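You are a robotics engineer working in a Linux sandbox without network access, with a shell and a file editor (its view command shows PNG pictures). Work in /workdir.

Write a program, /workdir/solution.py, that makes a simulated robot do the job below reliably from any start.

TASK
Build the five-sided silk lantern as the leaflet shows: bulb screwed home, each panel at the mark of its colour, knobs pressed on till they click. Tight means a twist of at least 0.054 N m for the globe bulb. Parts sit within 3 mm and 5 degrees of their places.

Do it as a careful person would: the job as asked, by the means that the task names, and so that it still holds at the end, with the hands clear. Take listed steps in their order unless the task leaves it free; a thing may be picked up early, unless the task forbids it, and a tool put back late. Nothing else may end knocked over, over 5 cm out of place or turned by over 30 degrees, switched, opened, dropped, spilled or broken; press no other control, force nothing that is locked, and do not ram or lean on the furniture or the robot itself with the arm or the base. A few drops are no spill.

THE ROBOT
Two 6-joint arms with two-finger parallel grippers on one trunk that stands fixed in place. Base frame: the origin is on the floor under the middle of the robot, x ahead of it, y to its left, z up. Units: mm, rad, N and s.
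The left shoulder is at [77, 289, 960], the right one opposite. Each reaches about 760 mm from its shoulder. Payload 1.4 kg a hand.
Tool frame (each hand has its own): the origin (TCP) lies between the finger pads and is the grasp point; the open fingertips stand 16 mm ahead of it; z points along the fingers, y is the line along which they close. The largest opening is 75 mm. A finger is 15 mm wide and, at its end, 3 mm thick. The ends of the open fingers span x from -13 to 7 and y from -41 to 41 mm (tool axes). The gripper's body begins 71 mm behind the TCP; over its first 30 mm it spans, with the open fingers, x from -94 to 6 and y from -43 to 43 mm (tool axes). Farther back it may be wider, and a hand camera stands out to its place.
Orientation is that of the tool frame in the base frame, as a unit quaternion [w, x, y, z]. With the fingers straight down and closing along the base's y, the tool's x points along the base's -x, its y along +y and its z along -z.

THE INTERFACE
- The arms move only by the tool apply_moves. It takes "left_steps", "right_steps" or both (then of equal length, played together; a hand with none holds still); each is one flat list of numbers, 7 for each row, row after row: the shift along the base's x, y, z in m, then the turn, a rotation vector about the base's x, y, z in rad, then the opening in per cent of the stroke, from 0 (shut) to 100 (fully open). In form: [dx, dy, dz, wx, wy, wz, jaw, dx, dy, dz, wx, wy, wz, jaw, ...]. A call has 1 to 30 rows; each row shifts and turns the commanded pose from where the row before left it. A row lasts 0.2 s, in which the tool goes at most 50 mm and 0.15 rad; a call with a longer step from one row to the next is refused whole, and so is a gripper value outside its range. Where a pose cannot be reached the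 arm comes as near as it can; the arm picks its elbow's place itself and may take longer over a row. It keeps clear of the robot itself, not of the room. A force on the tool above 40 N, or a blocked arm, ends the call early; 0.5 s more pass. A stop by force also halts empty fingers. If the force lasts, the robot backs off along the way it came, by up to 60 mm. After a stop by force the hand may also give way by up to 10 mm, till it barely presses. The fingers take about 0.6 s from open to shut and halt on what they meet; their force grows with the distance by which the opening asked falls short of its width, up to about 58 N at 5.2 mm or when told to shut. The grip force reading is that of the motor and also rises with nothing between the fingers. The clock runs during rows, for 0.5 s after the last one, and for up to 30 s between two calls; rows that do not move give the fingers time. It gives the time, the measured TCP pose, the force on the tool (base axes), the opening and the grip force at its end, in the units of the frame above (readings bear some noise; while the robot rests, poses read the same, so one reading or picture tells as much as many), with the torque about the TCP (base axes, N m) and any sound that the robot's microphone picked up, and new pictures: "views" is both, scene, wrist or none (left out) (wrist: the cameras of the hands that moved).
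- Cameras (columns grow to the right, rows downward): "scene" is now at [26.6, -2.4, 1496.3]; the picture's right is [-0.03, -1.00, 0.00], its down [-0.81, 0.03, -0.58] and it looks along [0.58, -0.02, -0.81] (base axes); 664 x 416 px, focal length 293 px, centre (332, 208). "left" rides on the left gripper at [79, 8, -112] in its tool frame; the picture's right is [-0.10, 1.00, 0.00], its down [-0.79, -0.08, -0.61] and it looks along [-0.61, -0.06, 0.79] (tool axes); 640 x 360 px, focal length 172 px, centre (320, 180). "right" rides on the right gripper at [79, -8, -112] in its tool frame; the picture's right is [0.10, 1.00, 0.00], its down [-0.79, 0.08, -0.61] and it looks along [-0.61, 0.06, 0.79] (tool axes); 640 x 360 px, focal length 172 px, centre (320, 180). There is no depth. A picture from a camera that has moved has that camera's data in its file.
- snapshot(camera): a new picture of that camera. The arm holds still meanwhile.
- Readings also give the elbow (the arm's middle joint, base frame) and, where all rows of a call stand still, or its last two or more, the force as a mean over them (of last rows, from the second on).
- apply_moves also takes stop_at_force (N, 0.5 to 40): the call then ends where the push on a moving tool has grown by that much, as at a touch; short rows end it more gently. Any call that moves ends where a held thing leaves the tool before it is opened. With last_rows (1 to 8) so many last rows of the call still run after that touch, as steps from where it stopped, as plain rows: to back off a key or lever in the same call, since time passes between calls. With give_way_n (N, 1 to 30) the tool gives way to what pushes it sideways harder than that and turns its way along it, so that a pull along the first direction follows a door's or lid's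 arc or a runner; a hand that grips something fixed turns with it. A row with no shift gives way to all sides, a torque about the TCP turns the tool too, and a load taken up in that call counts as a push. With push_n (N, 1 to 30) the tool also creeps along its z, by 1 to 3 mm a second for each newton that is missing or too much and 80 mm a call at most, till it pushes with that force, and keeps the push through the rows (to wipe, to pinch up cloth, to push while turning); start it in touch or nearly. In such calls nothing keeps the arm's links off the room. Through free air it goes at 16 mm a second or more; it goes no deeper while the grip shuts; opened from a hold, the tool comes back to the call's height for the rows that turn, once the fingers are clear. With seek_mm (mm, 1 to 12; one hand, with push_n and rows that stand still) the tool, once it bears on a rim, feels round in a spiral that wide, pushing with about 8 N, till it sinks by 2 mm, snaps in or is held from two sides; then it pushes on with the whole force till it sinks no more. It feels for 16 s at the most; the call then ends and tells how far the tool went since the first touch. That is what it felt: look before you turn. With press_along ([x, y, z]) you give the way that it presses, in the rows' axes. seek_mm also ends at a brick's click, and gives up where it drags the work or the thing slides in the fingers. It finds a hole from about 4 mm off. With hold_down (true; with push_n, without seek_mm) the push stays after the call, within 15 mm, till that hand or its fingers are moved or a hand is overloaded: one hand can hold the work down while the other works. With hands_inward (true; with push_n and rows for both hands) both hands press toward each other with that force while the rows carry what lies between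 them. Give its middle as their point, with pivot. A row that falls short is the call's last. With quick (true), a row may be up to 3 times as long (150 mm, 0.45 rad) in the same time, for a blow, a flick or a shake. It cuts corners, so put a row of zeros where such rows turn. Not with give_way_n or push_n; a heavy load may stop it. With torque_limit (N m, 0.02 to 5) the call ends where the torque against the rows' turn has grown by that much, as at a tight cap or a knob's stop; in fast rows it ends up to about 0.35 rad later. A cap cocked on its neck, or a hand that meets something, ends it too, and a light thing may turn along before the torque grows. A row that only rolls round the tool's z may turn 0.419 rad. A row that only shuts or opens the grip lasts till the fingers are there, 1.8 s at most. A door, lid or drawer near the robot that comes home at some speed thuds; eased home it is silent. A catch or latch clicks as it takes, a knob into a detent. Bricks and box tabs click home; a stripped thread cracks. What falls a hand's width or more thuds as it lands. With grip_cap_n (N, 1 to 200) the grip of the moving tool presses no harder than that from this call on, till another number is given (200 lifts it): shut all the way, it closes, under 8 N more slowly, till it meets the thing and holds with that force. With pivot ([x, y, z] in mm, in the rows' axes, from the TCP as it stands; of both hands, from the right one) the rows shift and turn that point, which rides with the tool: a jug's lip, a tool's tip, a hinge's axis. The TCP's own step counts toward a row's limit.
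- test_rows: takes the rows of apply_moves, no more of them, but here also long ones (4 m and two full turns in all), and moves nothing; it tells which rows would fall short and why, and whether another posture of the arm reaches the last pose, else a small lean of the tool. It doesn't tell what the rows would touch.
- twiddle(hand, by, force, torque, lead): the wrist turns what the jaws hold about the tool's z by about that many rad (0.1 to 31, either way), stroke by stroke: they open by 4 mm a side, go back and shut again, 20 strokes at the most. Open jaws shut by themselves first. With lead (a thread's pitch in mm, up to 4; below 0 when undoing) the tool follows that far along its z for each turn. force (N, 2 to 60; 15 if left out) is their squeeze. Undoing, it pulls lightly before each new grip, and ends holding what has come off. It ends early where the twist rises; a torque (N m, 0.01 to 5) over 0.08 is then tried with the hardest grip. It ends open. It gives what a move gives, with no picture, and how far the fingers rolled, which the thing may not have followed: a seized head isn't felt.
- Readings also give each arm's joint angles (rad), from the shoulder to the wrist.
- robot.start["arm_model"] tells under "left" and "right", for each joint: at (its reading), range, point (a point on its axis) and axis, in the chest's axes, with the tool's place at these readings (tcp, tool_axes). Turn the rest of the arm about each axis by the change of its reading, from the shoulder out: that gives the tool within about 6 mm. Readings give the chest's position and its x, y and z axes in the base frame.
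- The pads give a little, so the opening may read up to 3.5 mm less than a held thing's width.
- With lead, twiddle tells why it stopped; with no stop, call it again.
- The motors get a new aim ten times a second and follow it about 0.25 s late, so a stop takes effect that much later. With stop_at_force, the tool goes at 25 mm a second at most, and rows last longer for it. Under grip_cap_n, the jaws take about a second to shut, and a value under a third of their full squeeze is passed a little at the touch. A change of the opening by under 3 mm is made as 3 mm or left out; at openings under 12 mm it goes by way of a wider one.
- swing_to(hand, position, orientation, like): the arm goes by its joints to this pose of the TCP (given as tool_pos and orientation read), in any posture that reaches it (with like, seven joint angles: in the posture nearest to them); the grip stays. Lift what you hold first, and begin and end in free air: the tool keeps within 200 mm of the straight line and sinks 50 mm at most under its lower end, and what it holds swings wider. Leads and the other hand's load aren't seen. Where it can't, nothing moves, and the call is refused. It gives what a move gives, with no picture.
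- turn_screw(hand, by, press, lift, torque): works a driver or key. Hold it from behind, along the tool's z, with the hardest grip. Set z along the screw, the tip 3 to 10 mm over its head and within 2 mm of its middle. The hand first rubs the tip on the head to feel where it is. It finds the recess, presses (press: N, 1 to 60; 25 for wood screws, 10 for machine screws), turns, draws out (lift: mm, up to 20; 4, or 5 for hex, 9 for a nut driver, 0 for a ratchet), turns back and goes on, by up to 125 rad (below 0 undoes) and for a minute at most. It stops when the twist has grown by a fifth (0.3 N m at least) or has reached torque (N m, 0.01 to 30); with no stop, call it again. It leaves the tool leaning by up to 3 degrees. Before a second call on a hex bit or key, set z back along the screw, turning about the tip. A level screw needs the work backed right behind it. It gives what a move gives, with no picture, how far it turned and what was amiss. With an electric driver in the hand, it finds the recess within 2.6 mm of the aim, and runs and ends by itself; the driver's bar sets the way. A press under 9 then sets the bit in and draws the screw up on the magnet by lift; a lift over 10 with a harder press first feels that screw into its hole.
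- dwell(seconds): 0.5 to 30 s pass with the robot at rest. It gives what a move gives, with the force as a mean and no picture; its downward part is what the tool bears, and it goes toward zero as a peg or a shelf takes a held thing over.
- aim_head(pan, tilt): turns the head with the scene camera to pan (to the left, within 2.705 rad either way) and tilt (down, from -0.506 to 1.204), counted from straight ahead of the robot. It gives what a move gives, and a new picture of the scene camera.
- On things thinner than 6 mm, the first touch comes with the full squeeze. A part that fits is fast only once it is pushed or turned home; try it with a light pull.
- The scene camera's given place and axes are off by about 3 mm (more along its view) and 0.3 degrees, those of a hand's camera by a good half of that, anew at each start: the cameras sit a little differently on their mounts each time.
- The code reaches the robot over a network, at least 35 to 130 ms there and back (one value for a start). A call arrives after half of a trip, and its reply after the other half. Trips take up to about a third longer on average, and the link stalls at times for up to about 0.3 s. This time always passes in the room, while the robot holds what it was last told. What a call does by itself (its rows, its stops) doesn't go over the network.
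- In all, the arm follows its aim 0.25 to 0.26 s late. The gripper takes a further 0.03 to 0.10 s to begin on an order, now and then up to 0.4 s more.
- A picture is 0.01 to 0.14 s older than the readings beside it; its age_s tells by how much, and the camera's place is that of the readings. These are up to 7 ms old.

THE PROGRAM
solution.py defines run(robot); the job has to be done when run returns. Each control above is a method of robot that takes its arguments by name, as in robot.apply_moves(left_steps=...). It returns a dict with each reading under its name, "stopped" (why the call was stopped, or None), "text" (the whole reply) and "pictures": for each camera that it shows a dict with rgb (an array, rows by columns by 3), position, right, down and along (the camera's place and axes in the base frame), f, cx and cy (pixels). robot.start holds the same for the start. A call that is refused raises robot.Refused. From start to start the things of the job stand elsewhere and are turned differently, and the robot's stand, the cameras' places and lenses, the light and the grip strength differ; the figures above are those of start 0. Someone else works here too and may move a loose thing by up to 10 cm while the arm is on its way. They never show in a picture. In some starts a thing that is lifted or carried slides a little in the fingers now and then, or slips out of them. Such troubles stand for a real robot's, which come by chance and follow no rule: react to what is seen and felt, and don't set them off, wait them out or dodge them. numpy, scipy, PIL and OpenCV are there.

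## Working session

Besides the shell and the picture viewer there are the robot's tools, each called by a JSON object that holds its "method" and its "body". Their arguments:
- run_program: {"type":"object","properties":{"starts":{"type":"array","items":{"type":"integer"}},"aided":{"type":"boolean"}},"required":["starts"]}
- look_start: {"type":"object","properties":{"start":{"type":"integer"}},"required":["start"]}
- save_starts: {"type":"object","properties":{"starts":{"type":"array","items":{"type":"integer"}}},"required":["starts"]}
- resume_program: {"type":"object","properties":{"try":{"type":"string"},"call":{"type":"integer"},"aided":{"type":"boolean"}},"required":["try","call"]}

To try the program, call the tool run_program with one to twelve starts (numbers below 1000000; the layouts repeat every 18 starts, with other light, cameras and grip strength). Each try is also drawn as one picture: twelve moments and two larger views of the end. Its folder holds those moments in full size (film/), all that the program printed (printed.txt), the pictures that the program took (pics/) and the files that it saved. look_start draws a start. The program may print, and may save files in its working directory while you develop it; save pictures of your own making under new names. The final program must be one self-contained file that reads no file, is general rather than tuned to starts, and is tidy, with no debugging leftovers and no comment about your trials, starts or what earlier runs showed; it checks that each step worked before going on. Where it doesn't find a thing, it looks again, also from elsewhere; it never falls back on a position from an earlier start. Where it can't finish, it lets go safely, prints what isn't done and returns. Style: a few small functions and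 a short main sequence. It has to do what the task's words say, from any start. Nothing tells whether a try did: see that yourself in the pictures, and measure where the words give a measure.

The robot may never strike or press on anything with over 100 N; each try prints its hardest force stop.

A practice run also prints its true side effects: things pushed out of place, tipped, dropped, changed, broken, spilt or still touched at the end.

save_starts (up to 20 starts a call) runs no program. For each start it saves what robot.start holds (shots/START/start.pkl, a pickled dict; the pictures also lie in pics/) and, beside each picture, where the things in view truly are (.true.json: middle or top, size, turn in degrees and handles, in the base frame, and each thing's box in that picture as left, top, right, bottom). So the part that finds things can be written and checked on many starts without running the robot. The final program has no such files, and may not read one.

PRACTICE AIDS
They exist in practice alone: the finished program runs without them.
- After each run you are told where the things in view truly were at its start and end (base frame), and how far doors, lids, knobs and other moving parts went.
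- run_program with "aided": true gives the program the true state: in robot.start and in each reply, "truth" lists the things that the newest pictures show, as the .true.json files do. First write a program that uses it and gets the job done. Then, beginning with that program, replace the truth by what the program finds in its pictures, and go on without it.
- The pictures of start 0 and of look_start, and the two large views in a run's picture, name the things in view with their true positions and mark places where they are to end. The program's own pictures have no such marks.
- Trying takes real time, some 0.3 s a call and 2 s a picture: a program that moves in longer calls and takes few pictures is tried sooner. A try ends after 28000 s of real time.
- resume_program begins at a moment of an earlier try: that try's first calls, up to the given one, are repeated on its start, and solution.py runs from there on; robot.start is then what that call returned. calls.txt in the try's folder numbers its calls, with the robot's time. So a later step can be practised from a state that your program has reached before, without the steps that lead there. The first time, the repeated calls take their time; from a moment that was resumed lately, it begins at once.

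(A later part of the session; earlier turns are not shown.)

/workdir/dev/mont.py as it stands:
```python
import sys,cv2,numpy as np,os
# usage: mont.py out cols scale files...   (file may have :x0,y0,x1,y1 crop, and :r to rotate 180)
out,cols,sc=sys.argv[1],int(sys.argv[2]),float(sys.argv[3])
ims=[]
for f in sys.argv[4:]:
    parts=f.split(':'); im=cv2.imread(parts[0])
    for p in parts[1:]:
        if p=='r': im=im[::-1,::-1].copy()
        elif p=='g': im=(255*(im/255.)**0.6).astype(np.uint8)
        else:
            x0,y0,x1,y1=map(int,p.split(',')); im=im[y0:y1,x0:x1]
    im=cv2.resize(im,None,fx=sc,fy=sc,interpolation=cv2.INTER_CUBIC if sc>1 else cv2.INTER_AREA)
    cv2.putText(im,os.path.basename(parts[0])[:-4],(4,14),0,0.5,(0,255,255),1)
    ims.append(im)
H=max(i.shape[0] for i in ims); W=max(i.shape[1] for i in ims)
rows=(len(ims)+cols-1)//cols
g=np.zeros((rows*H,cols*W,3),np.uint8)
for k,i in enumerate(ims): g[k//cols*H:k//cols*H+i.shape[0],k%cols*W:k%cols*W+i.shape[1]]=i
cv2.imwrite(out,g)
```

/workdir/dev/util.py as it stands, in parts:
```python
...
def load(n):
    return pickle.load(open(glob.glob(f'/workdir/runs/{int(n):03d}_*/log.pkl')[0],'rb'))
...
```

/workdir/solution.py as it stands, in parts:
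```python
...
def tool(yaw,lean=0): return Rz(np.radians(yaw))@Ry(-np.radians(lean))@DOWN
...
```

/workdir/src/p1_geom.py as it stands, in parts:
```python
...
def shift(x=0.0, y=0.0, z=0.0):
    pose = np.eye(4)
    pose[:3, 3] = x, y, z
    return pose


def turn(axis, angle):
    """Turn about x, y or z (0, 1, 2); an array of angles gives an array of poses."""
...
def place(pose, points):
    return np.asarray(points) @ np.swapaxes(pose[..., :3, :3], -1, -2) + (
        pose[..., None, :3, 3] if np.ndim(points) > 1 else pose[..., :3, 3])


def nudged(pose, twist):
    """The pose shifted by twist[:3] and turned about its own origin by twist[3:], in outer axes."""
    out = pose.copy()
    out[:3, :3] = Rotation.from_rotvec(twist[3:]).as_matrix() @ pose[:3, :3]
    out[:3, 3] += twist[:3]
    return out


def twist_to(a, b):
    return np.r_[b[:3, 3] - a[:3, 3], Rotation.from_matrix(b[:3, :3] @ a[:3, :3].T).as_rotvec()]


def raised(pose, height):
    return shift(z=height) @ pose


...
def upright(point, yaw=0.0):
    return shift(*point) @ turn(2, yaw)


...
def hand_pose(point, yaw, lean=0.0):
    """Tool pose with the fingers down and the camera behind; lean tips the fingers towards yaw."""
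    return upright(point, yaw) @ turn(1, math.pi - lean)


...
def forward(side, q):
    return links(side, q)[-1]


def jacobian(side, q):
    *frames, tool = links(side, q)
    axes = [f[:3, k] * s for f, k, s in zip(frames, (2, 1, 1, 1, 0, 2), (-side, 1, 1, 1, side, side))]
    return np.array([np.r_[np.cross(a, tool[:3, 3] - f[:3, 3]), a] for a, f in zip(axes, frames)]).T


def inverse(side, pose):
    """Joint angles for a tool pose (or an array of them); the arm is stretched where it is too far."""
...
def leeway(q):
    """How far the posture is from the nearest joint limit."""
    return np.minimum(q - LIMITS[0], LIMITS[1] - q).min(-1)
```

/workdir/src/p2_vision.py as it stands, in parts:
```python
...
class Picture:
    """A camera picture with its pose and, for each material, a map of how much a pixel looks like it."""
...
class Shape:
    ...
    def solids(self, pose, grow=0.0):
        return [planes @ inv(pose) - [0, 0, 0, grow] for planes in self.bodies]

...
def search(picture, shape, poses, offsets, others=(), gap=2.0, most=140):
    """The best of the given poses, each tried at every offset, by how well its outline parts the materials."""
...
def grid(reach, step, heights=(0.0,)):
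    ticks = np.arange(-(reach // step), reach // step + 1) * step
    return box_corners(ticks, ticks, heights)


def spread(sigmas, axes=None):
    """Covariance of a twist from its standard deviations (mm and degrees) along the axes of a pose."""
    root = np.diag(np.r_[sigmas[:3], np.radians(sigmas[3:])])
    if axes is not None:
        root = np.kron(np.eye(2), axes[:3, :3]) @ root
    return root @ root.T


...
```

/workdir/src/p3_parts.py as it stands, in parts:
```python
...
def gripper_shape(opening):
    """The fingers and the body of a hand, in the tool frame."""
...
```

View /workdir/start0/pics/000_scene.png

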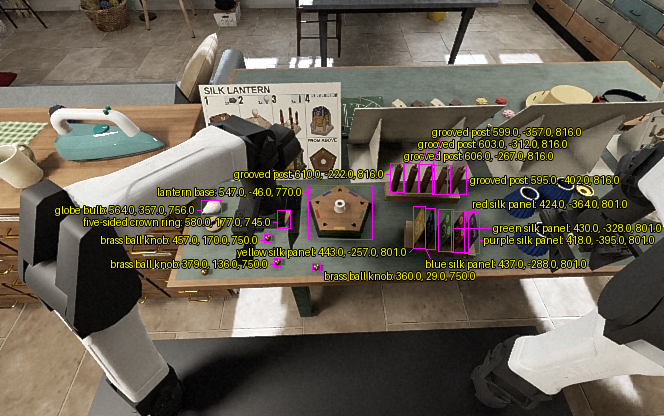

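```bash
cd /workdir; P=runs/003_start1/pics; python dev/mont.py tmp/a.png 3 1 $P/004_left.png $P/005_left.png $P/006_left.png $P/007_left.png $P/009_left.png $P/010_left.png $P/011_left.png $P/012_left.png $P/014_left.png; python dev/mont.py tmp/b.png 3 1 $P/016_right.png $P/018_right.png $P/019_right.png $P/021_right.png $P/023_right.png $P/024_right.png $P/025_right.png $P/003_scene.png; cat runs/003_start1/calls.txt | cut -c1-150
```

```text
1 2.6 s apply_moves
2 4.8 s apply_moves
3 6.0 s aim_head
4 8.1 s apply_moves
5 9.3 s apply_moves
6 10.3 s apply_moves
7 11.6 s apply_moves
8 13.0 s apply_moves
9 14.7 s apply_moves
10 15.5 s apply_moves
11 17.4 s apply_moves
12 18.4 s apply_moves
13 20.5 s apply_moves
14 23.4 s apply_moves
15 25.0 s apply_moves
16 25.9 s apply_moves
17 27.1 s apply_moves
18 29.1 s apply_moves
19 30.0 s apply_moves
20 31.5 s apply_moves
21 32.4 s apply_moves
```

View /workdir/tmp/a.png

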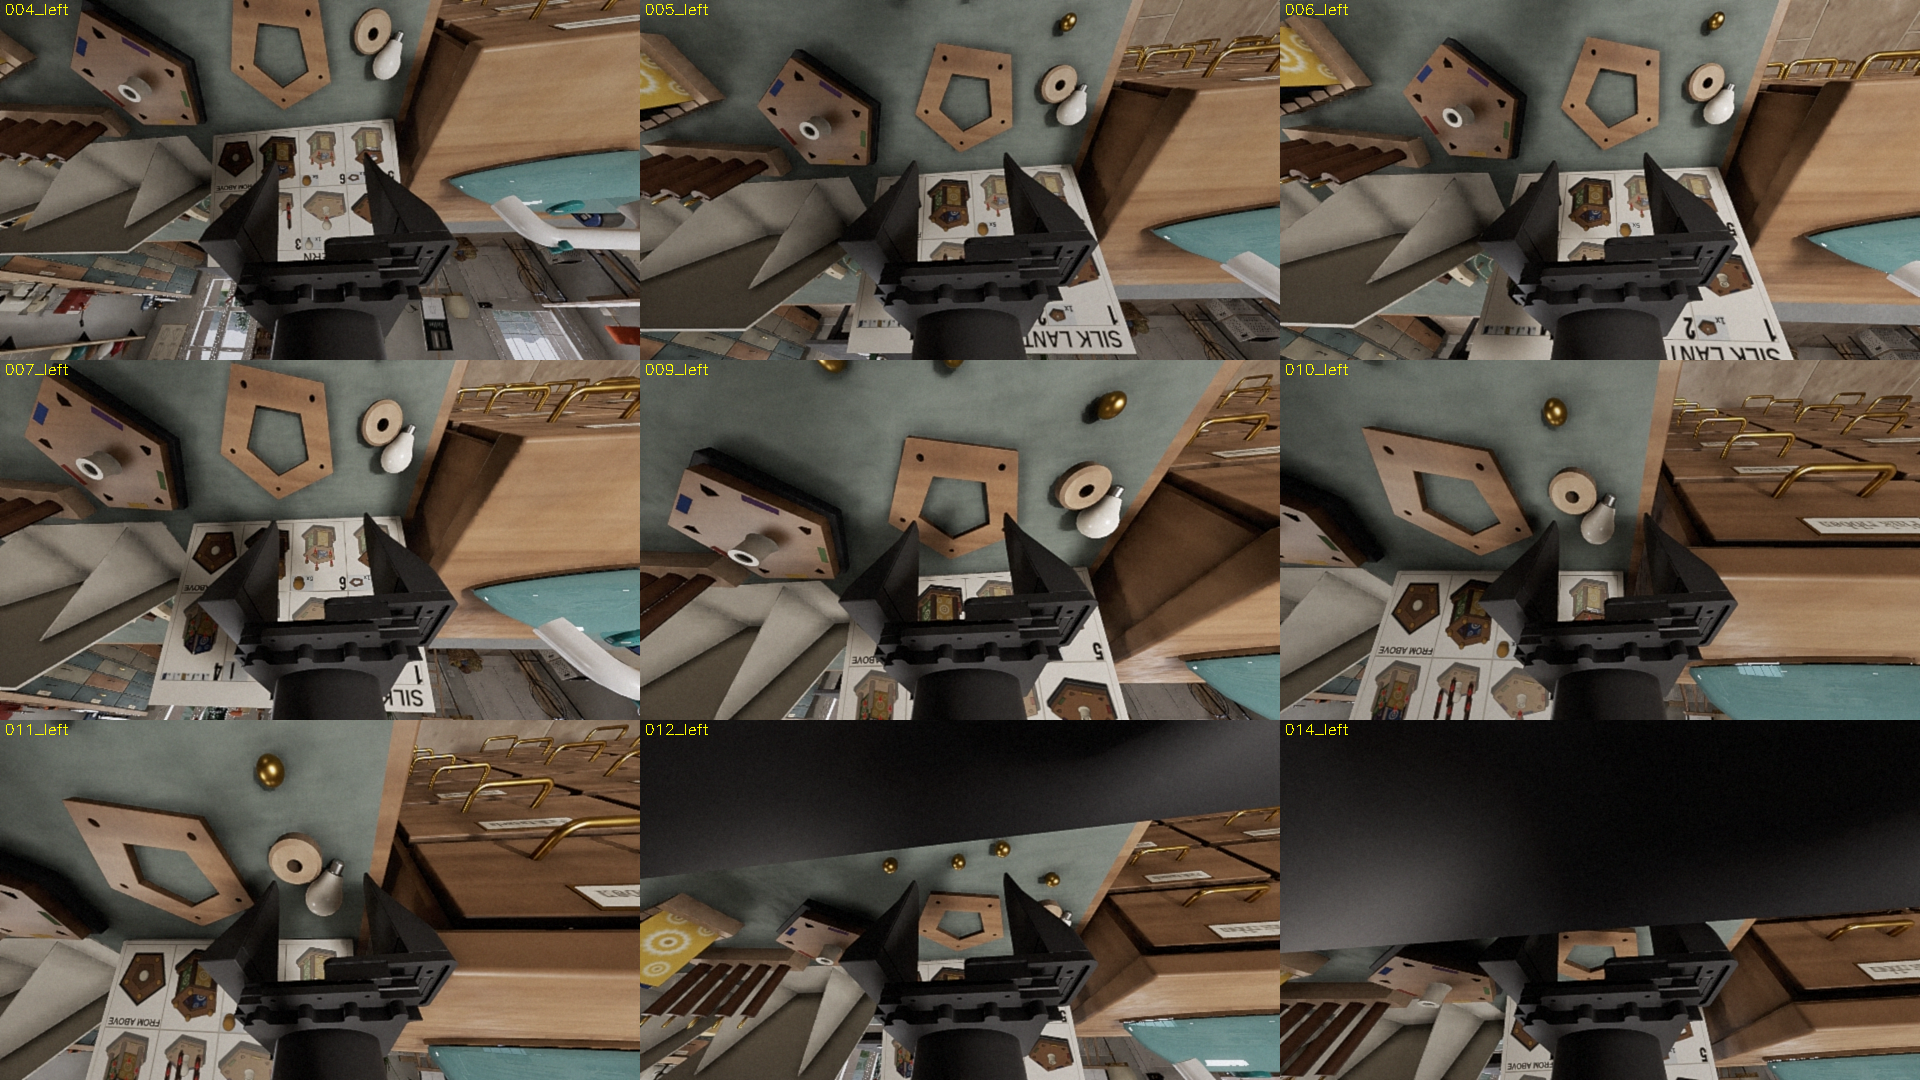

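View /workdir/tmp/b.png

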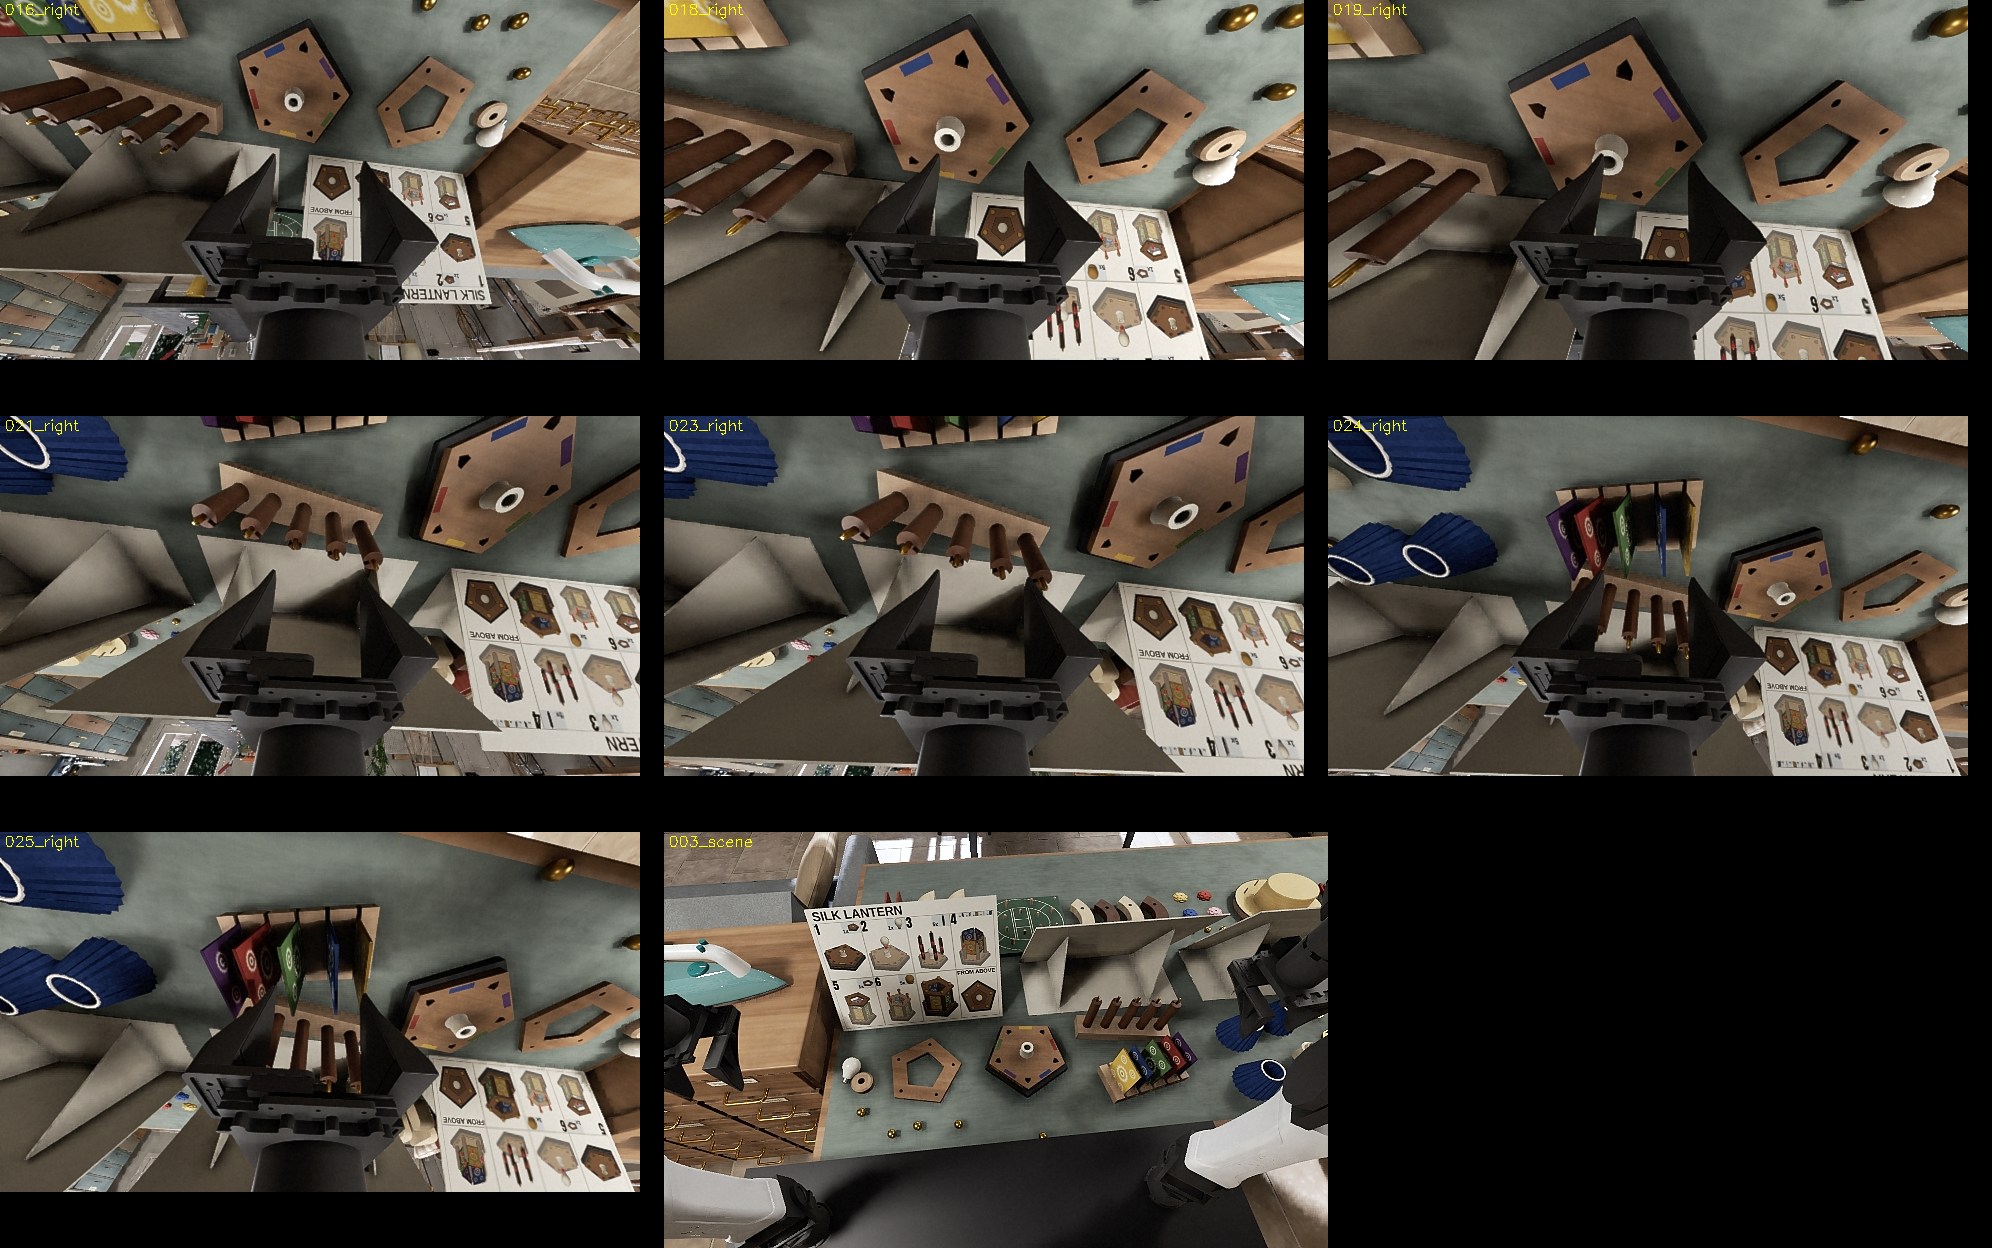

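```bash
cd /workdir/dev; cat > a10.py <<'E'
from util import *
K=np.array([80,80,70,12,12,10.])
for n in (4,6):
    L=load(n)[1:]; X=[];Y=[]
    for r in L:
        if r['side']!='right': continue
        q=np.array(r['right_joint angles'])[JOINTS]; T=np.eye(4); T[:3,:3]=r['cR']; T[:3,3]=r['cp']; qc=inverse(-1,T)
        w=np.r_[np.array(r['right_wrist_force'])/1000,r['right_wrist_torque']]
        tau=-jacobian(-1,q).T@w
        if np.abs(qc-q).max()<0.06: X.append(qc-q); Y.append(tau)
    X=np.array(X);Y=np.array(Y); print(n,len(X))
    for j in range(6):
        a,b=np.polyfit(X[:,j],Y[:,j],1); print(j,round(a,1),round(b,3),'res mrad',round(1000*np.std((Y[:,j]-b)/a-X[:,j]),1),'range',(1000*X[:,j].min()).round(1),(1000*X[:,j].max()).round(1))
print(L[3]['text'])
E
python a10.py; cat e3.py | head -60
```

```text
4 84
0 8.3 -0.003 res mrad 21.1 range -6.7 8.3
1 -2.1 -0.019 res mrad 130.2 range -30.3 21.7
2 28.6 0.143 res mrad 7.4 range -25.6 17.1
3 -10.2 0.081 res mrad 25.9 range -21.6 59.4
4 -5.0 -0.023 res mrad 15.4 range -12.5 13.8
5 0.9 -0.002 res mrad 36.7 range -16.7 14.7
6 61
0 19.3 -0.05 res mrad 10.8 range -6.4 9.8
1 13.5 -0.075 res mrad 29.3 range -39.6 31.5
2 23.4 0.165 res mrad 11.4 range -37.2 13.7
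3 -0.5 0.002 res mrad 525.7 range -17.4 47.4
4 -0.1 0.003 res mrad 718.0 range -22.6 26.9
5 1.2 0.005 res mrad 33.2 range -37.9 40.7
time: 6.2
left_tool_pos: [250.3, 421.3, 969.3]
left_orientation: [-0.008, -0.007, 1.0, 0.001]
left_wrist_force: [1.2, 0.5, 0.6]
left_mean force: [1.01, 0.37, 0.53]
left_wrist_torque: [0.01, -0.01, 0.04]
left_opening: 75.0
left_grip_force: 0.1
left_joint angles: [-0.473, -0.017, 0.0, 1.888, 1.283, 1.58, -0.461]
left_elbow: [73.9, 306.8, 1224.1]
right_tool_pos: [404.6, -138.8, 830.8]
right_orientation: [0.197, 0.316, 0.926, -0.061]
right_wrist_force: [0.9, -0.8, 0.7]
right_mean force: [0.7, -0.04, 0.74]
right_wrist_torque: [0.0, 0.03, 0.01]
right_opening: 75.0
right_grip_force: 0.0
right_joint angles: [0.501, 0.447, 0.0, 1.881, 0.627, 1.944, 1.124]
right_elbow: [178.1, -236.0, 1198.0]
right joints allow a turn about the tool's z of: [0.873, -3.316]
chest position: [-0.1, -0.0, 959.9]
chest axes: [[1.0, 0.0, 0.0], [0.0, 1.0, 0.0], [0.0, 0.0, 1.0]]
head pan, tilt: [-0.159, 1.11]
def run(robot):
    L=JArm(robot,'left'); R=JArm(robot,'right'); A=np.array; V=dict(views='wrist')
    rng=np.random.default_rng(0)
    L.swing([250,420,970],tool(0)); R.swing([300,-200,960],tool(20))
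    res={}
    for k in range(1):
        p=A([387,-111,880])+rng.uniform(-60,60,3); M=tool(rng.uniform(-40,90),rng.uniform(0,30))
        R.go(p+[0,0,30],M,hold=0); R.go(p,M); res.setdefault('settle',[]).append(R.settle(p,M,5))
    for per,amp in((1,2.0),(2,1.5)):
      for k in range(4):
        p=A([387,-111,880])+rng.uniform(-60,60,3); M=tool(rng.uniform(-40,90),rng.uniform(0,30))
        R.go(p+[0,0,30],M,hold=0); R.go(p,M); qt=ik(-1,p,M); qc=qt.copy(); errs=[]
        for it in range(3):
            a=np.array([5,22,16,-10,10,10])/1000*amp
            qs=[qc+a*(-1)**i*f for i,f in enumerate(np.linspace(1,0.25,10)) for _ in range(per)]+[qc]*2
            R.qrows(qs,'dither',quick=True); print('   e',np.round(1000*(R.q-qt),1),np.round(R.p-p,1)); errs.append(R.p-p); qc=qc+qt-R.q
        res.setdefault('dither%d'%per,[]).append(errs)
    for k,v in res.items(): print('RES',k,np.sqrt((np.array(v)**2).mean(0)).round(2).tolist())
    # the gripper seen from the side
    R.go([350,-60,900],tool(0),jaw=40)
    L.go([330,200,900],tool(-60,45)); L.go([350,70,880],tool(-90,50),**V); R.go([350,-60,900],tool(80),jaw=0,hold=4); L.go(**V)
    L.go([330,200,900],tool(-60,45)); L.go([250,420,970],tool(0))
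    M=Rot.from_rotvec(np.radians([-1.2,2.8,-3.3])).as_matrix()@tool(30); p=A([389.5,-116,795])
    R.go(p+[0,0,50],M,jaw=70); R.go(p,M,step=15); R.settle(p,M,3); R.go(**V)
    R.go(jaw=0,hold=4,**V)
    for i in range(4): R.go(R.cp+[0,0,12],step=5,tag='lift')
    R.go(**V)
    for i in range(3): R.go(R.cp+[-15,0,0],step=5,tag='drag')
    R.go(**V)
    R.go(R.cp+[0,0,-48],step=5,**V)
    R.go(jaw=70,hold=4,**V)
    R.go(R.cp+[0,0,100],**V)
    save(robot)
```

```bash
cd /workdir/dev; cat > a11.py <<'E'
from util import *
L=load(6)[1:]
for i,r in enumerate(L):
    if r['side']!='right' or i<40: continue
    q=np.array(r['right_joint angles'])[JOINTS]; T=np.eye(4); T[:3,:3]=r['cR']; T[:3,3]=r['cp']; qc=inverse(-1,T)
    w=np.r_[np.array(r.get('right_mean force',r['right_wrist_force']))/1000,r['right_wrist_torque']]
    tau=-jacobian(-1,q).T@w
    print(i,r['tag'],(1000*(qc-q)).round(0),tau,r.get('right_mean force'),r['right_wrist_force'],r['time'])
E
python a11.py | tail -28; cat ../runs/006_start1/calls.txt | head -3
```

```text
42 dither [ 1. -1. -2. -1.  0.  1.] [ 0.04  0.01 -0.26 -0.25 -0.04 -0.01] None [-0.8, -0.7, 0.1] 110.2
43 dither [ 1.  2. -8. -3.  0.  0.] [-0.23  0.23 -0.09 -0.25  0.1  -0.04] None [-1.2, 0.0, 0.8] 115.2
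44  [ -3.  20. -26.   4.  17.  34.] [-0.12 -0.15 -0.78 -0.63  0.09  0.02] None [-2.5, -0.9, -0.2] 118.1
45  [-3. 13.  4. -5. 12. 11.] [-0.16  0.1   0.12  0.03  0.08  0.02] [0.06, 0.38, 0.31] [0.7, 0.7, 1.2] 119.3
46 dither [  2.   2. -10.   5.   3.   4.] [-0.3   0.22  0.31  0.12  0.14 -0.04] None [0.2, 1.0, 0.6] 124.3
47 dither [  2.   1. -11.   7.   3.   2.] [-0.09  0.37  0.42  0.16  0.05 -0.03] None [0.4, 0.5, 0.9] 129.4
48 dither [ 2. -0. -6.  3.  2.  1.] [ 0.15  0.14  0.36  0.22 -0.06  0.  ] None [1.1, 0.1, 0.3] 134.4
49  [ -4.  24. -24.   9. -10.   7.] [-0.16 -0.25 -0.77 -0.57 -0.02  0.08] [-2.18, -1.31, -0.38] [-1.8, -0.6, -1.1] 136.1
52  [  5. -10.   5.  -5.  -3. -10.] [-0.    0.03  0.37  0.34 -0.02 -0.  ] [1.04, 0.99, -0.12] [1.2, 1.3, 0.1] 144.8
56  [-1. 28. -2. -1. -9. 10.] [ 0.08  0.37  0.2  -0.06 -0.04  0.03] [0.14, -0.23, 1.05] [0.5, 0.0, 1.7] 153.8
57  [-1. 26. -2. -1. -9.  8.] [-0.14  0.27  0.2  -0.01  0.05  0.01] [0.14, 0.44, 0.75] [-0.1, -0.5, 0.1] 155.6
58 settle [ -5.  28. -18.  -2.  -9.  11.] [-0.15  0.35 -0.01 -0.24  0.04  0.  ] None [-0.7, 0.0, 1.3] 156.7
59 settle [ -6.  26. -17.  10.  -9.  12.] [-0.07  0.11 -0.2  -0.25  0.01  0.04] None [-0.9, -0.4, 0.7] 157.7
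60 settle [ -4. -20. -20.  13.  -7.  11.] [-0.24 -0.01 -0.02  0.02  0.01  0.  ] None [-0.4, 0.4, -0.1] 158.8
61  [ -4. -20. -20.  13.  -7.  11.] [-0.09 -0.11  0.15  0.25 -0.03  0.01] [0.45, 0.46, -0.76] [-0.1, 0.8, -0.8] 160.0
62  [ -4. -20. -20.  15.  -9.  11.] [-0.28  0.13  0.32  0.22 -0.07  0.12] [0.7, 0.8, -0.04] [0.7, 0.0, -0.2] 161.8
63 lift [ -4. -40. -37.  46.  -9.  11.] [-0.29 -1.92 -1.06  0.17 -0.01  0.04] [-0.83, 0.21, -5.14] [-0.4, 1.7, -6.1] 163.5
64 lift [ -2. -55. -55.  82.  -9.  10.] [ 0.13 -3.76 -2.06  0.36 -0.11  0.04] [-0.77, -0.88, -10.17] [-0.7, -0.2, -10.6] 165.1
65 lift [ -4. -71. -69.  95.  -9.   8.] [-0.16 -5.07 -2.56  0.7  -0.01 -0.02] [-0.79, 0.04, -14.02] [-1.3, 0.2, -14.1] 166.8
66 lift [ -2. -85. -68.  97.  -9.   8.] [ 0.06 -5.32 -2.53  0.97 -0.06  0.03] [-0.09, -0.3, -15.12] [0.5, -0.2, -14.7] 168.4
67  [ -2. -85. -68.  97.  -9.   8.] [ 0.02 -5.26 -2.51  0.94 -0.04  0.03] [-0.17, -0.21, -14.91] [-0.6, 0.2, -14.7] 169.7
68 drag [  7. -90. -28.  71.  -7.   7.] [ 0.12 -4.49 -1.38  1.58 -0.1   0.01] [2.71, 1.17, -14.19] [3.2, 1.0, -14.6] 171.3
69 drag [  8. -89. -24.  66.  -8.  11.] [-0.1  -4.31 -1.39  1.48 -0.04  0.04] [2.28, 1.53, -13.98] [2.9, 1.4, -14.4] 172.9
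70 drag [  6. -80. -30.  68.  -8.  10.] [ 0.15 -4.16 -1.3   1.53 -0.21  0.  ] [2.73, 1.19, -14.19] [2.6, 1.3, -13.6] 174.6
71  [  6. -80. -32.  68.  -8.  10.] [-0.02 -4.2  -1.37  1.51 -0.07 -0.  ] [2.3, 1.49, -14.28] [1.8, 1.8, -14.1] 175.8
72  [  4. -15. -24.  42.  -8.   9.] [ 0.4  -2.   -0.81  0.48 -0.17  0.07] [1.21, -0.68, -6.5] [1.6, -0.8, -6.2] 178.9
73  [  4. -15. -24.  14.  -6.   9.] [ 0.07 -0.5  -0.3   0.05 -0.08  0.01] [-0.06, -0.28, -1.51] [-0.3, -0.9, -1.0] 180.8
74  [  7.  -7. -22.  13.  -6.  10.] [ 0.13 -0.12  0.    0.11 -0.05 -0.02] [0.38, -0.11, -0.5] [-0.3, -0.5, -0.7] 182.4
1 1.6 s swing_to
2 2.6 s swing_to
3 5.0 s apply_moves
```

```bash
cd /workdir; cat > src/p4_arm.py <<'E'
# ---------------------------------------------------------------- the arms

STIFFNESS = np.array([80, 80, 70, 12, 12, 10]) * 1e3
SLACK = np.array([[-5, -23, -19, -10, -9, -10], [5, 23, 12, 10, 9, 10]]) * 1e-3
OFFSET_DOUBT = np.diag(np.radians([1.5, 1.5, 1.5, 3.0, 3.0, 3.0]) ** 2)
STROKE = 75.0


class Arm:
    """An arm, steered by joint angles; what its camera sees corrects the offsets of its joint readings."""

    def __init__(self, robot, name):
        self.robot, self.name, self.side = robot, name, 1 if name == "left" else -1
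        self.offsets, self.doubt, self.q = np.zeros(6), OFFSET_DOUBT.copy(), None
        self.read(robot.start)
        self.aim, self.jaw = self.q, STROKE
        self.mount = inv(self.pose) @ Picture(robot.start["pictures"][name]).pose

    def read(self, reply):
        value = {key[len(self.name) + 1:]: v for key, v in reply.items() if key.startswith(self.name)}
        q = np.array(value["joint angles"])[JOINTS]
        q += np.linalg.pinv(jacobian(self.side, q)[:3]) @ (value["tool_pos"] - forward(self.side, q)[:3, 3])
        if self.q is not None:
            self.doubt += np.diag(np.minimum(0.02 * np.abs(q - self.q) + 0.001, 0.02) ** 2)
        self.q, self.opening, self.reply = q, value["opening"], reply
        self.force = np.array(value.get("mean force", value["wrist_force"]))

    @property
    def pose(self):
        return forward(self.side, self.q + self.offsets)

    def posture(self, pose):
        return inverse(self.side, pose) - self.offsets

    def play(self, aims, jaw=None, rest=1, **options):
        """Send postures as rows, split where they are too far apart, and then some rows of rest."""
        self.jaw = self.jaw if jaw is None else jaw
        rows = []
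        for aim in [*np.clip(aims, LIMITS[0], LIMITS[1])] + [None] * rest:
            aim = self.aim if aim is None else aim
            twist = twist_to(forward(self.side, self.aim), forward(self.side, aim))
            count = int(max(np.linalg.norm(twist[:3]) / 45, np.linalg.norm(twist[3:]) / 0.135)) + 1
            poses = forward(self.side, np.linspace(self.aim, aim, count + 1))
            rows += [[*twist_to(a, b) * [1e-3, 1e-3, 1e-3, 1, 1, 1], self.jaw / STROKE * 100]
                     for a, b in zip(poses, poses[1:])]
            self.aim = aim
        for first in range(0, len(rows), 30):
            steps = {self.name + "_steps": np.ravel(rows[first:first + 30]).tolist()}
            self.read(self.robot.apply_moves(**steps, **options))

    def swing(self, q):
        """Go to a posture in a way that also tells the robot afresh where it is meant to be."""
        pose = forward(self.side, q)
        x, y, z, w = Rotation.from_matrix(pose[:3, :3]).as_quat()
        self.read(self.robot.swing_to(hand=self.name, position=pose[:3, 3].tolist(), orientation=[w, x, y, z],
                                      like=np.insert(q, 2, 0.0).tolist()))
        self.aim = q

    def follow(self, postures, **options):
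        """Pass through the postures, leading each joint by as much as its friction holds it back."""
        aims, lead, last = [], self.aim - self.q, self.q
        for q in postures:
            step = q - last
            lead = np.where(step > 3e-4, np.maximum(lead, 0.9 * SLACK[1]),
                            np.where(step < -3e-4, np.minimum(lead, 0.9 * SLACK[0]), lead))
            lead = np.clip(lead, 1.5 * SLACK[0], 1.5 * SLACK[1])
            aims.append(q + lead)
            last = q
        self.play(aims, **options)

    def glide(self, goal, step=15.0, **options):
        """Move the tool along a straight line."""
        start = self.pose
        twist = twist_to(start, goal)
        count = int(max(np.linalg.norm(twist[:3]), 250 * np.linalg.norm(twist[3:])) / step) + 1
        self.follow([self.posture(nudged(start, twist * (k + 1) / count)) for k in range(count)], **options)

    def settle(self, goal, within=0.6, tip=np.zeros(3), tries=6):
        """Repeat small corrections until a point that rides with the tool is where the goal has it."""
        for _ in range(tries):
            miss = twist_to(self.pose @ shift(*tip), goal @ shift(*tip))
            if np.linalg.norm(miss[:3]) < within and np.linalg.norm(miss[3:]) < 0.012 * within / 0.6:
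                return True
            self.follow([self.posture(goal)])
        return False

    def grip(self, opening, **options):
        self.play([self.aim], jaw=opening, rest=4, **options)

    def look(self):
        """A picture from the hand's camera, with the solids of the hand that block its view."""
        picture = Picture(self.robot.snapshot(camera=self.name)["pictures"][self.name])
        picture.pose = self.pose @ self.mount
        return picture, gripper_shape(self.opening).solids(self.pose, 1.0)

    def sway(self, point):
        """How a change of the joint offsets moves a frame at this point that rides with the tool."""
        rates = jacobian(self.side, self.q + self.offsets)
        return np.r_[rates[:3] + np.cross(rates[3:].T, point - self.pose[:3, 3]).T, rates[3:]]

    def learn(self, fit, expected, covariance):
        """Share a fit's surprise between the thing's pose, which is returned, and the joint offsets."""
        sway = self.sway(expected[:3, 3])
        total = covariance + sway @ self.doubt @ sway.T
        surprise = np.linalg.solve(total, twist_to(expected, fit.pose))
        gain = self.doubt @ sway.T @ np.linalg.inv(total)
        before = self.pose
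        self.offsets = self.offsets - self.doubt @ sway.T @ surprise
        self.doubt = self.doubt - gain @ (total - fit.covariance) @ gain.T
        return self.pose @ inv(before) @ fit.pose


E
cat > dev/x0.py <<'E'
# ---- experiment helpers
import pickle
np.set_printoptions(precision=2,suppress=True,linewidth=200)
LOG=[]
DEG=np.array([1,1,1,57.3,57.3,57.3])
class Rec:
    """robot wrapper that logs"""
    def __init__(s,robot): s._r=robot; s.start=robot.start; s.Refused=robot.Refused; s.n=0; s.last=robot.start; s.truth=robot.start.get('truth'); LOG.append(dict(robot.start,call='start'))
    def __getattr__(s,k):
        f=getattr(s._r,k)
        def g(**kw):
            r=f(**kw); s.n+=1; s.last=r
            if r.get('truth'): s.truth=r['truth']
            LOG.append(dict(r,call=k,kw=kw))
            extra=[l for l in r['text'].split('\n') if l and not l.startswith(('time','left_','right_','chest','head','left joints','right joints'))]
            if r.get('stopped') or (extra and k!='snapshot'): print('  [%d %s]'%(s.n,k),r.get('stopped') or '',*extra)
            return r
        return g
def note(arm,tag,goal=None,tip=np.zeros(3)):
    LOG[-1].setdefault('notes',[]).append((tag,arm.name,arm.pose,arm.offsets.copy(),arm.aim.copy()))
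    print(arm.robot.n,arm.name[0],tag,'p',arm.pose[:3,3].round(1),'' if goal is None else twist_to(goal@shift(*tip),arm.pose@shift(*tip))*DEG,'F',arm.force.round(1),'o',arm.opening)
def shot(arm,tag=''):
    v=arm.look(); LOG[-1]['cam']=v[0].pose; LOG[-1]['tool']=arm.pose; LOG[-1]['tag']=tag; LOG[-1]['arm']=arm.name; return v
def things(T,name): return [t for t in T if name in t['name']]
def truth_base(t): return upright(t['centre'],rad(t['yaw']+90))@shift(-10.13,0,-30)
def save(): pickle.dump(LOG,open('log.pkl','wb'))
def see_base(arm,B,cov=None,reach=24,angles=(-6,-3,0,3,6),others=()):
    cov=spread([.3,.3,.3,.1,.1,.2]) if cov is None else cov
    pic,occ=shot(arm,'base'); occ=occ+list(others)
    sc,P=search(pic,BASE,[B@turn(2,rad(a)) for a in angles],grid(reach,3),occ)
    sw=arm.sway(B[:3,3]); f=Fit([(pic,occ)],BASE,B,cov+sw@arm.doubt@sw.T,P)
    print(arm.robot.n,'base',round(sc,2),f.count,round(f.share,2),twist_to(B,f.pose)*DEG,end=' ')
    out=arm.learn(f,B,cov) if f.share>0.6 else B
    print('off',np.degrees(arm.offsets)); return out
def joint_go(arm,goal,**kw):
    q=arm.posture(goal); assert leeway(q)>0,(goal,q); arm.follow([q],**kw)
def guard(f):
    def run(robot):
        try: f(Rec(robot))
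        finally: save()
    return run
E
cat > dev/mk.sh <<'E'
#!/bin/bash
cd /workdir; cat src/p*.py dev/x0.py dev/$1.py > solution.py; python -c "import ast;ast.parse(open('solution.py').read())"
E
chmod +x dev/mk.sh
cat > dev/e4.py <<'E'
@guard
def run(robot):
    L,R=Arm(robot,'left'),Arm(robot,'right'); T=robot.truth
    B=truth_base(things(T,'base')[0])
    L.swing(L.posture(hand_pose((330,200,960),rad(-30)))); R.swing(R.posture(hand_pose((330,-200,950),rad(20))))
    joint_go(R,hand_pose((400,-130,900),rad(20),rad(20))); see_base(R,B)
    joint_go(R,hand_pose((380,-130,860),rad(60),rad(20))); see_base(R,B)
    joint_go(R,hand_pose((380,-150,880),rad(-10),rad(30))); see_base(R,B)
    p=max(things(T,'post'),key=lambda t:t['centre'][1]); x,y,_=p['centre']; yaw=rad(p['yaw']-180)
    G=hand_pose((x,y,845),yaw,rad(20))
    joint_go(R,raised(G,85),jaw=40); R.settle(raised(G,85)); note(R,'above',raised(G,85)); shot(R)
    R.glide(raised(G,45)); note(R,'above',raised(G,45)); shot(R)
    R.glide(G,8); note(R,'at',G); R.settle(G); note(R,'at',G); shot(R)
    R.grip(0); note(R,'grip',G); shot(R)
    R.glide(raised(G,70),8); note(R,'lift',raised(G,70)); shot(R)
    H=hand_pose((340,-140,980),rad(20),rad(20)); joint_go(R,H); note(R,'carry',H)
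    H=hand_pose((330,-30,990),rad(30),rad(20)); joint_go(R,H); R.settle(H); note(R,'show',H); shot(R)
    robot.aim_head(pan=0.0,tilt=1.1)
    joint_go(L,hand_pose((330,130,940),rad(-90),rad(45))); shot(L)
    joint_go(L,hand_pose((330,80,900),rad(-90),rad(80))); shot(L)
    for a in (70,110,-10,-50):
        H=hand_pose((330,-30,990),rad(a),rad(10)); q=R.posture(H); print(a,leeway(q))
        if leeway(q)>0: joint_go(R,H); R.settle(H,1); shot(L); shot(R)
E
dev/mk.sh e4; cd dev; python - <<'E'
from util import *
for s,p,y,l in [(-1,(456,-280,930),-8,20),(-1,(456,-280,845),-8,20),(-1,(330,-30,990),30,20),(1,(330,130,940),-90,45),(1,(330,80,900),-90,80),(1,(330,80,900),-70,90),(1,(330,80,900),-60,110)]+[(-1,(330,-30,990),a,10) for a in (70,110,-10,-50)]:
    T=hand_pose(p,rad(y),rad(l)); q=inverse(s,T); print(p,y,l,q,leeway(q).round(2),np.abs(forward(s,q)-T).max().round(3),place(T,[79,0,-112]))
E
```

```text
(456, -280, 930) -8 20 [0.06 0.34 1.63 0.84 1.64 0.19] 0.7 0.0 [ 344.55 -264.34 1008.23]
(456, -280, 845) -8 20 [0.06 0.43 1.84 0.52 1.64 0.19] 1.01 0.0 [ 344.55 -264.34  923.23]
(330, -30, 990) 30 20 [0.8  0.27 1.47 1.06 1.66 0.26] 0.47 0.0 [ 232.54  -86.27 1068.23]
(330, 130, 940) -90 45 [ 0.3  -0.01  2.08  0.79  0.83 -1.16] 0.75 0.0 [330.   265.06 963.33]
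(330, 80, 900) -90 80 [ 0.23  0.18  2.56 -0.52  0.29 -0.63] 0.25 0.0 [330.   204.02 841.65]
(330, 80, 900) -70 90 [ 0.29  0.46  2.88 -1.77  0.64 -0.  ] -0.24 0.0 [291.69 185.25 821.  ]
(330, 80, 900) -60 110 [ 0.37  1.14  2.78 -2.79  0.94  0.27] -1.25 0.0 [290.89 147.75 787.46]
(330, -30, 990) 70 10 [ 0.8   0.44  1.22  1.31  1.5  -0.42] 0.22 0.0 [ 296.74 -121.38 1086.58]
(330, -30, 990) 110 10 [ 0.82  0.44  1.23  1.4   1.42 -1.09] 0.14 0.0 [ 363.26 -121.38 1086.58]
(330, -30, 990) -10 10 [0.76 0.44 1.22 1.37 1.71 0.92] 0.16 0.0 [ 234.23  -13.11 1086.58]
(330, -30, 990) -50 10 [0.75 0.44 1.23 1.48 1.75 1.62] 0.05 0.0 [ 267.49   44.5  1086.58]
```

```bash
cd /workdir; cat > dev/e4.py <<'E'
def show(L,R,length,rolls,where=(45,0,-45)):
    VL=hand_pose((400,60,930),rad(-20))
    tip=place(VL,np.array(where,float))
    for k,roll in enumerate(rolls):
        H=hand_pose(tip,rad(70),rad(90))@turn(2,rad(roll))@shift(z=-length)
        print(roll,R.posture(H),leeway(R.posture(H)))
        if k==0:
            joint_go(R,H@shift(z=-40)); joint_go(L,VL@shift(y=60),jaw=0); L.glide(VL); L.settle(VL,1.5)
        joint_go(R,H@shift(z=-20)); R.glide(H); R.settle(H,1.5); shot(L,'show%d'%roll)
    return VL,H
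@guard
def run(robot):
    L,R=Arm(robot,'left'),Arm(robot,'right'); T=robot.truth
    B=truth_base(things(T,'base')[0])
    L.swing(L.posture(hand_pose((380,100,900),rad(-60),rad(20)))); R.swing(R.posture(hand_pose((330,-300,960),rad(20))))
    joint_go(L,hand_pose((390,-50,880),rad(-60),rad(20))); see_base(L,B)
    joint_go(L,hand_pose((390,-80,860),rad(-10),rad(20))); see_base(L,B)
    joint_go(L,hand_pose((380,200,930),rad(-20)))
    joint_go(R,hand_pose((400,-130,900),rad(20),rad(20))); see_base(R,B)
    joint_go(R,hand_pose((380,-130,860),rad(60),rad(20))); see_base(R,B)
    joint_go(R,hand_pose((380,-150,880),rad(-10),rad(30))); see_base(R,B)
    p=max(things(T,'post'),key=lambda t:t['centre'][1]); x,y,_=p['centre']; yaw=rad(p['yaw']-180)
    G=hand_pose((x,y,850),yaw,rad(0))
    joint_go(R,raised(G,70)@shift(x=40),jaw=40); R.glide(raised(G,65)); note(R,'above',raised(G,65)); shot(R)
    R.glide(raised(G,45)); note(R,'above',raised(G,45)); shot(R)
    R.glide(G,8); note(R,'at',G); R.settle(G); note(R,'at',G); shot(R)
    R.grip(0); note(R,'grip',G); shot(R)
    R.glide(raised(G,50),8); note(R,'lift',raised(G,50)); shot(R)
    H=hand_pose((380,-200,930),rad(20),rad(20)); joint_go(R,H); note(R,'carry',H)
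    VL,H=show(L,R,100,(-90,-45,0,45,90))
    H=hand_pose(place(VL,np.array([45,0,-10.])),rad(70),rad(90))@shift(z=-100)
    joint_go(R,H@shift(z=-30))
    joint_go(L,turn(2,0)@hand_pose((400,60,930),rad(-20))@shift(y=60))
    H2=H@shift(z=-30); tip=place(H2,np.array([0,0,100.]))
    V=hand_pose(tip+[20,20,-40],rad(-110),rad(45)); joint_go(L,shift(20,60,0)@V,jaw=75); L.glide(V); shot(L,'end'); shot(R)
E
dev/mk.sh e4; cd dev; python - <<'E'
from util import *
VL=hand_pose((400,60,930),rad(-20)); tip=place(VL,np.array([45,0,-45.])); print(tip,leeway(inverse(1,VL)),place(VL,np.array([0,60,0.])))
for roll in (-90,-45,0,45,90):
    H=hand_pose(tip,rad(70),rad(90))@turn(2,rad(roll))@shift(z=-100); q=inverse(-1,H); print(q,leeway(q).round(2),place(H,np.array([79,0,-112.])))
V=hand_pose(tip+[10,0,-70],rad(-110),rad(45)); print(leeway(inverse(1,V)))
E
```

```text
[357.71  75.39 975.  ] 0.10628727424524254 [420.52 116.38 930.  ]
[ 0.7   0.21  2.9  -1.54  1.05 -1.57] -0.01 [ 359.44 -150.84  975.  ]
[ 0.65  0.01  2.84 -1.28  1.   -0.79] 0.21 [ 337.7  -142.93  919.14]
[ 0.54  0.    2.76 -1.19  0.89 -0.  ] 0.29 [ 285.21 -123.82  896.  ]
[ 0.45  0.14  2.69 -1.26  0.8   0.79] 0.27 [ 232.71 -104.72  919.14]
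[ 0.42  0.33  2.68 -1.44  0.77  1.57] 0.1 [210.97 -96.8  975.  ]
0.5626699302221061
```

```bash
cd /workdir; sed -i 's/(-90,-45,0,45,90)/(-75,-40,0,40,80)/' dev/e4.py; dev/mk.sh e4
```

```text
(no output)
```

{"method": "run_program", "body": {"starts": [1], "aided": true}}

```text
start 1: the program ran to its end; ended at 89 s after 73 calls; force stops 0; side effects: none; picture: runs/007_start1/film.png
truly, at the start (base frame, mm): lantern base middle [378.0, -112.0, 770.0], turned 84.0 degrees; grooved post middle [456.0, -280.0, 816.0], turned 172.0 degrees; blue silk panel middle [306.0, -347.0, 801.0], turned 12.0 degrees; grooved post middle [449.0, -324.0, 816.0], turned 172.0 degrees; red silk panel middle [322.0, -422.0, 801.0], turned 12.0 degrees; grooved post middle [442.0, -369.0, 816.0], turned 172.0 degrees; yellow silk panel middle [299.0, -316.0, 801.0], turned 12.0 degrees; grooved post middle [436.0, -413.0, 816.0], turned 172.0 degrees; green silk panel middle [314.0, -387.0, 801.0], turned 12.0 degrees; grooved post middle [429.0, -458.0, 816.0], turned 172.0 degrees; purple silk panel middle [329.0, -453.0, 801.0], turned 12.0 degrees; five-sided crown ring middle [386.0, 137.0, 745.0], turned -102.0 degrees; globe bulb middle [391.0, 316.0, 756.0], turned 115.0 degrees; brass ball knob middle [189.0, -122.0, 750.0], turned -76.0 degrees; brass ball knob middle [241.0, 152.0, 750.0], turned -52.0 degrees; brass ball knob middle [236.0, 61.0, 750.0], turned -118.0 degrees
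truly, at the end (base frame, mm): lantern base middle [378.0, -112.0, 770.0], turned 84.0 degrees; grooved post middle [449.0, -281.0, 816.0], turned 174.0 degrees; blue silk panel middle [306.0, -347.0, 801.0], turned 12.0 degrees; grooved post middle [449.0, -324.0, 816.0], turned 172.0 degrees; grooved post middle [442.0, -369.0, 816.0], turned 172.0 degrees; yellow silk panel middle [299.0, -316.0, 801.0], turned 12.0 degrees; grooved post middle [436.0, -413.0, 816.0], turned 172.0 degrees; green silk panel middle [314.0, -387.0, 801.0], turned 12.0 degrees; grooved post middle [429.0, -458.0, 816.0], turned 172.0 degrees; five-sided crown ring middle [386.0, 137.0, 745.0], turned -102.0 degrees; globe bulb middle [391.0, 316.0, 756.0], turned 115.0 degrees; brass ball knob middle [189.0, -122.0, 750.0], turned -76.0 degrees; brass ball knob middle [241.0, 152.0, 750.0], turned -52.0 degrees; brass ball knob middle [236.0, 61.0, 750.0], turned -118.0 degrees; brass ball knob middle [229.0, 208.0, 750.0], turned -18.0 degrees; brass ball knob middle [286.0, 280.0, 750.0], turned -94.0 degrees
4 base 0.32 332 0.94 [  7.97 -16.27   7.82  -1.3   -4.98  -0.8 ] off [-2.38  2.78 -3.87  5.42 -3.08 -0.51]
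6 base 0.6 356 0.96 [-4.85  0.29 -1.07  0.35  0.35 -0.13] off [-2.71  2.77 -4.01  5.06 -3.02 -0.62]
9 base 0.5 282 0.93 [-6.29 -2.89 -3.94 -0.02  3.22 -3.12] off [ 1.17 -2.66  2.92 -3.17  0.71 -2.32]
11 base 0.64 344 0.91 [-1.51 -0.77 -0.32 -0.29  0.42 -0.32] off [ 1.1  -2.84  3.14 -3.59  0.55 -2.71]
13 base 0.68 315 0.94 [ 3.88  0.72  0.46  0.22 -0.66  0.55] off [ 1.19 -2.83  3.08 -2.84  0.53 -2.26]
15 r above p [ 454.5 -280.4  915.1] [-1.54 -0.37  0.06  0.15  0.16  0.18] F [-3.3  0.5 -0.3] o 40.0
17 r above p [ 454.7 -279.3  892.2] [-1.33  0.74 -2.82 -0.06  0.41  0.12] F [ 0.2 -0.1  0.9] o 40.0
  [19 apply_moves]  the right forearm leant on something, up to 9 N
19 r at p [ 469.5 -280.3  865.2] [13.49 -0.26 15.21  0.09 -3.64  0.01] F [-0.1 -0.2  1. ] o 40.0
  [20 apply_moves]  the right forearm leant on something, up to 12 N
  [21 apply_moves]  the right forearm leant on something, up to 12 N
  [22 apply_moves]  the right forearm leant on something, up to 11 N
  [23 apply_moves]  the right forearm leant on something, up to 11 N
  [24 apply_moves]  the right forearm leant on something, up to 10 N
  [25 apply_moves]  the right forearm leant on something, up to 10 N
25 r at p [ 469.5 -280.6  864.7] [13.5  -0.56 14.72  0.08 -3.65  0.04] F [-0.8 -0.1  1.4] o 40.0
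  [27 apply_moves]  the right forearm leant on something, up to 10 N
27 r grip p [ 469.7 -280.6  864.6] [13.7  -0.56 14.63  0.08 -3.71  0.04] F [-0.2  0.2  1.8] o 0.0
  [29 apply_moves]  the right forearm leant on something, up to 10 N
29 r lift p [ 455.7 -278.7  898.3] [-0.29  1.26 -1.71 -0.05  0.47  0.05] F [-0.8  0.4 -0.8] o 0.0
31 r carry p [ 377.7 -200.6  935.6] [-2.28 -0.55  5.58  0.34 -0.47  0.05] F [1.3 0.7 1.2] o 0.0
-75 [ 0.68  0.18  2.84 -1.4   1.04 -1.27] 0.13972260093226385
-40 [ 0.62  0.05  2.78 -1.21  0.98 -0.66] 0.2681439352961603
0 [ 0.52  0.05  2.7  -1.14  0.88  0.04] 0.34622158585935425
40 [ 0.44  0.17  2.65 -1.2   0.8   0.74] 0.33602763171532146
80 [ 0.4   0.34  2.62 -1.34  0.76  1.44] 0.19085246104674036
```

```bash
cd /workdir; P=runs/007_start1/pics; ls $P | grep png | tr '\n' ' '; python dev/mont.py tmp/a.png 2 1.4 $P/016_right.png:g $P/018_right.png:g $P/026_right.png:g $P/030_right.png:g
```

```text
000_left.png 000_right.png 000_scene.png 004_left.png 007_left.png 010_right.png 013_right.png 015_right.png 019_right.png 021_right.png 031_right.png 033_right.png 036_right.png 046_left.png 051_left.png 061_left.png 072_left.png 080_left.png 087_left.png 088_right.png [ WARN:0@0.008] global loadsave.cpp:275 findDecoder imread_('runs/007_start1/pics/016_right.png'): can't open/read file: check file path/integrity
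Traceback (most recent call last):
  File "/workdir/dev/mont.py", line 9, in <module>
    elif p=='g': im=(255*(im/255.)**0.6).astype(np.uint8)
                          ~~^~~~~
TypeError: unsupported operand type(s) for /: 'NoneType' and 'float'
```

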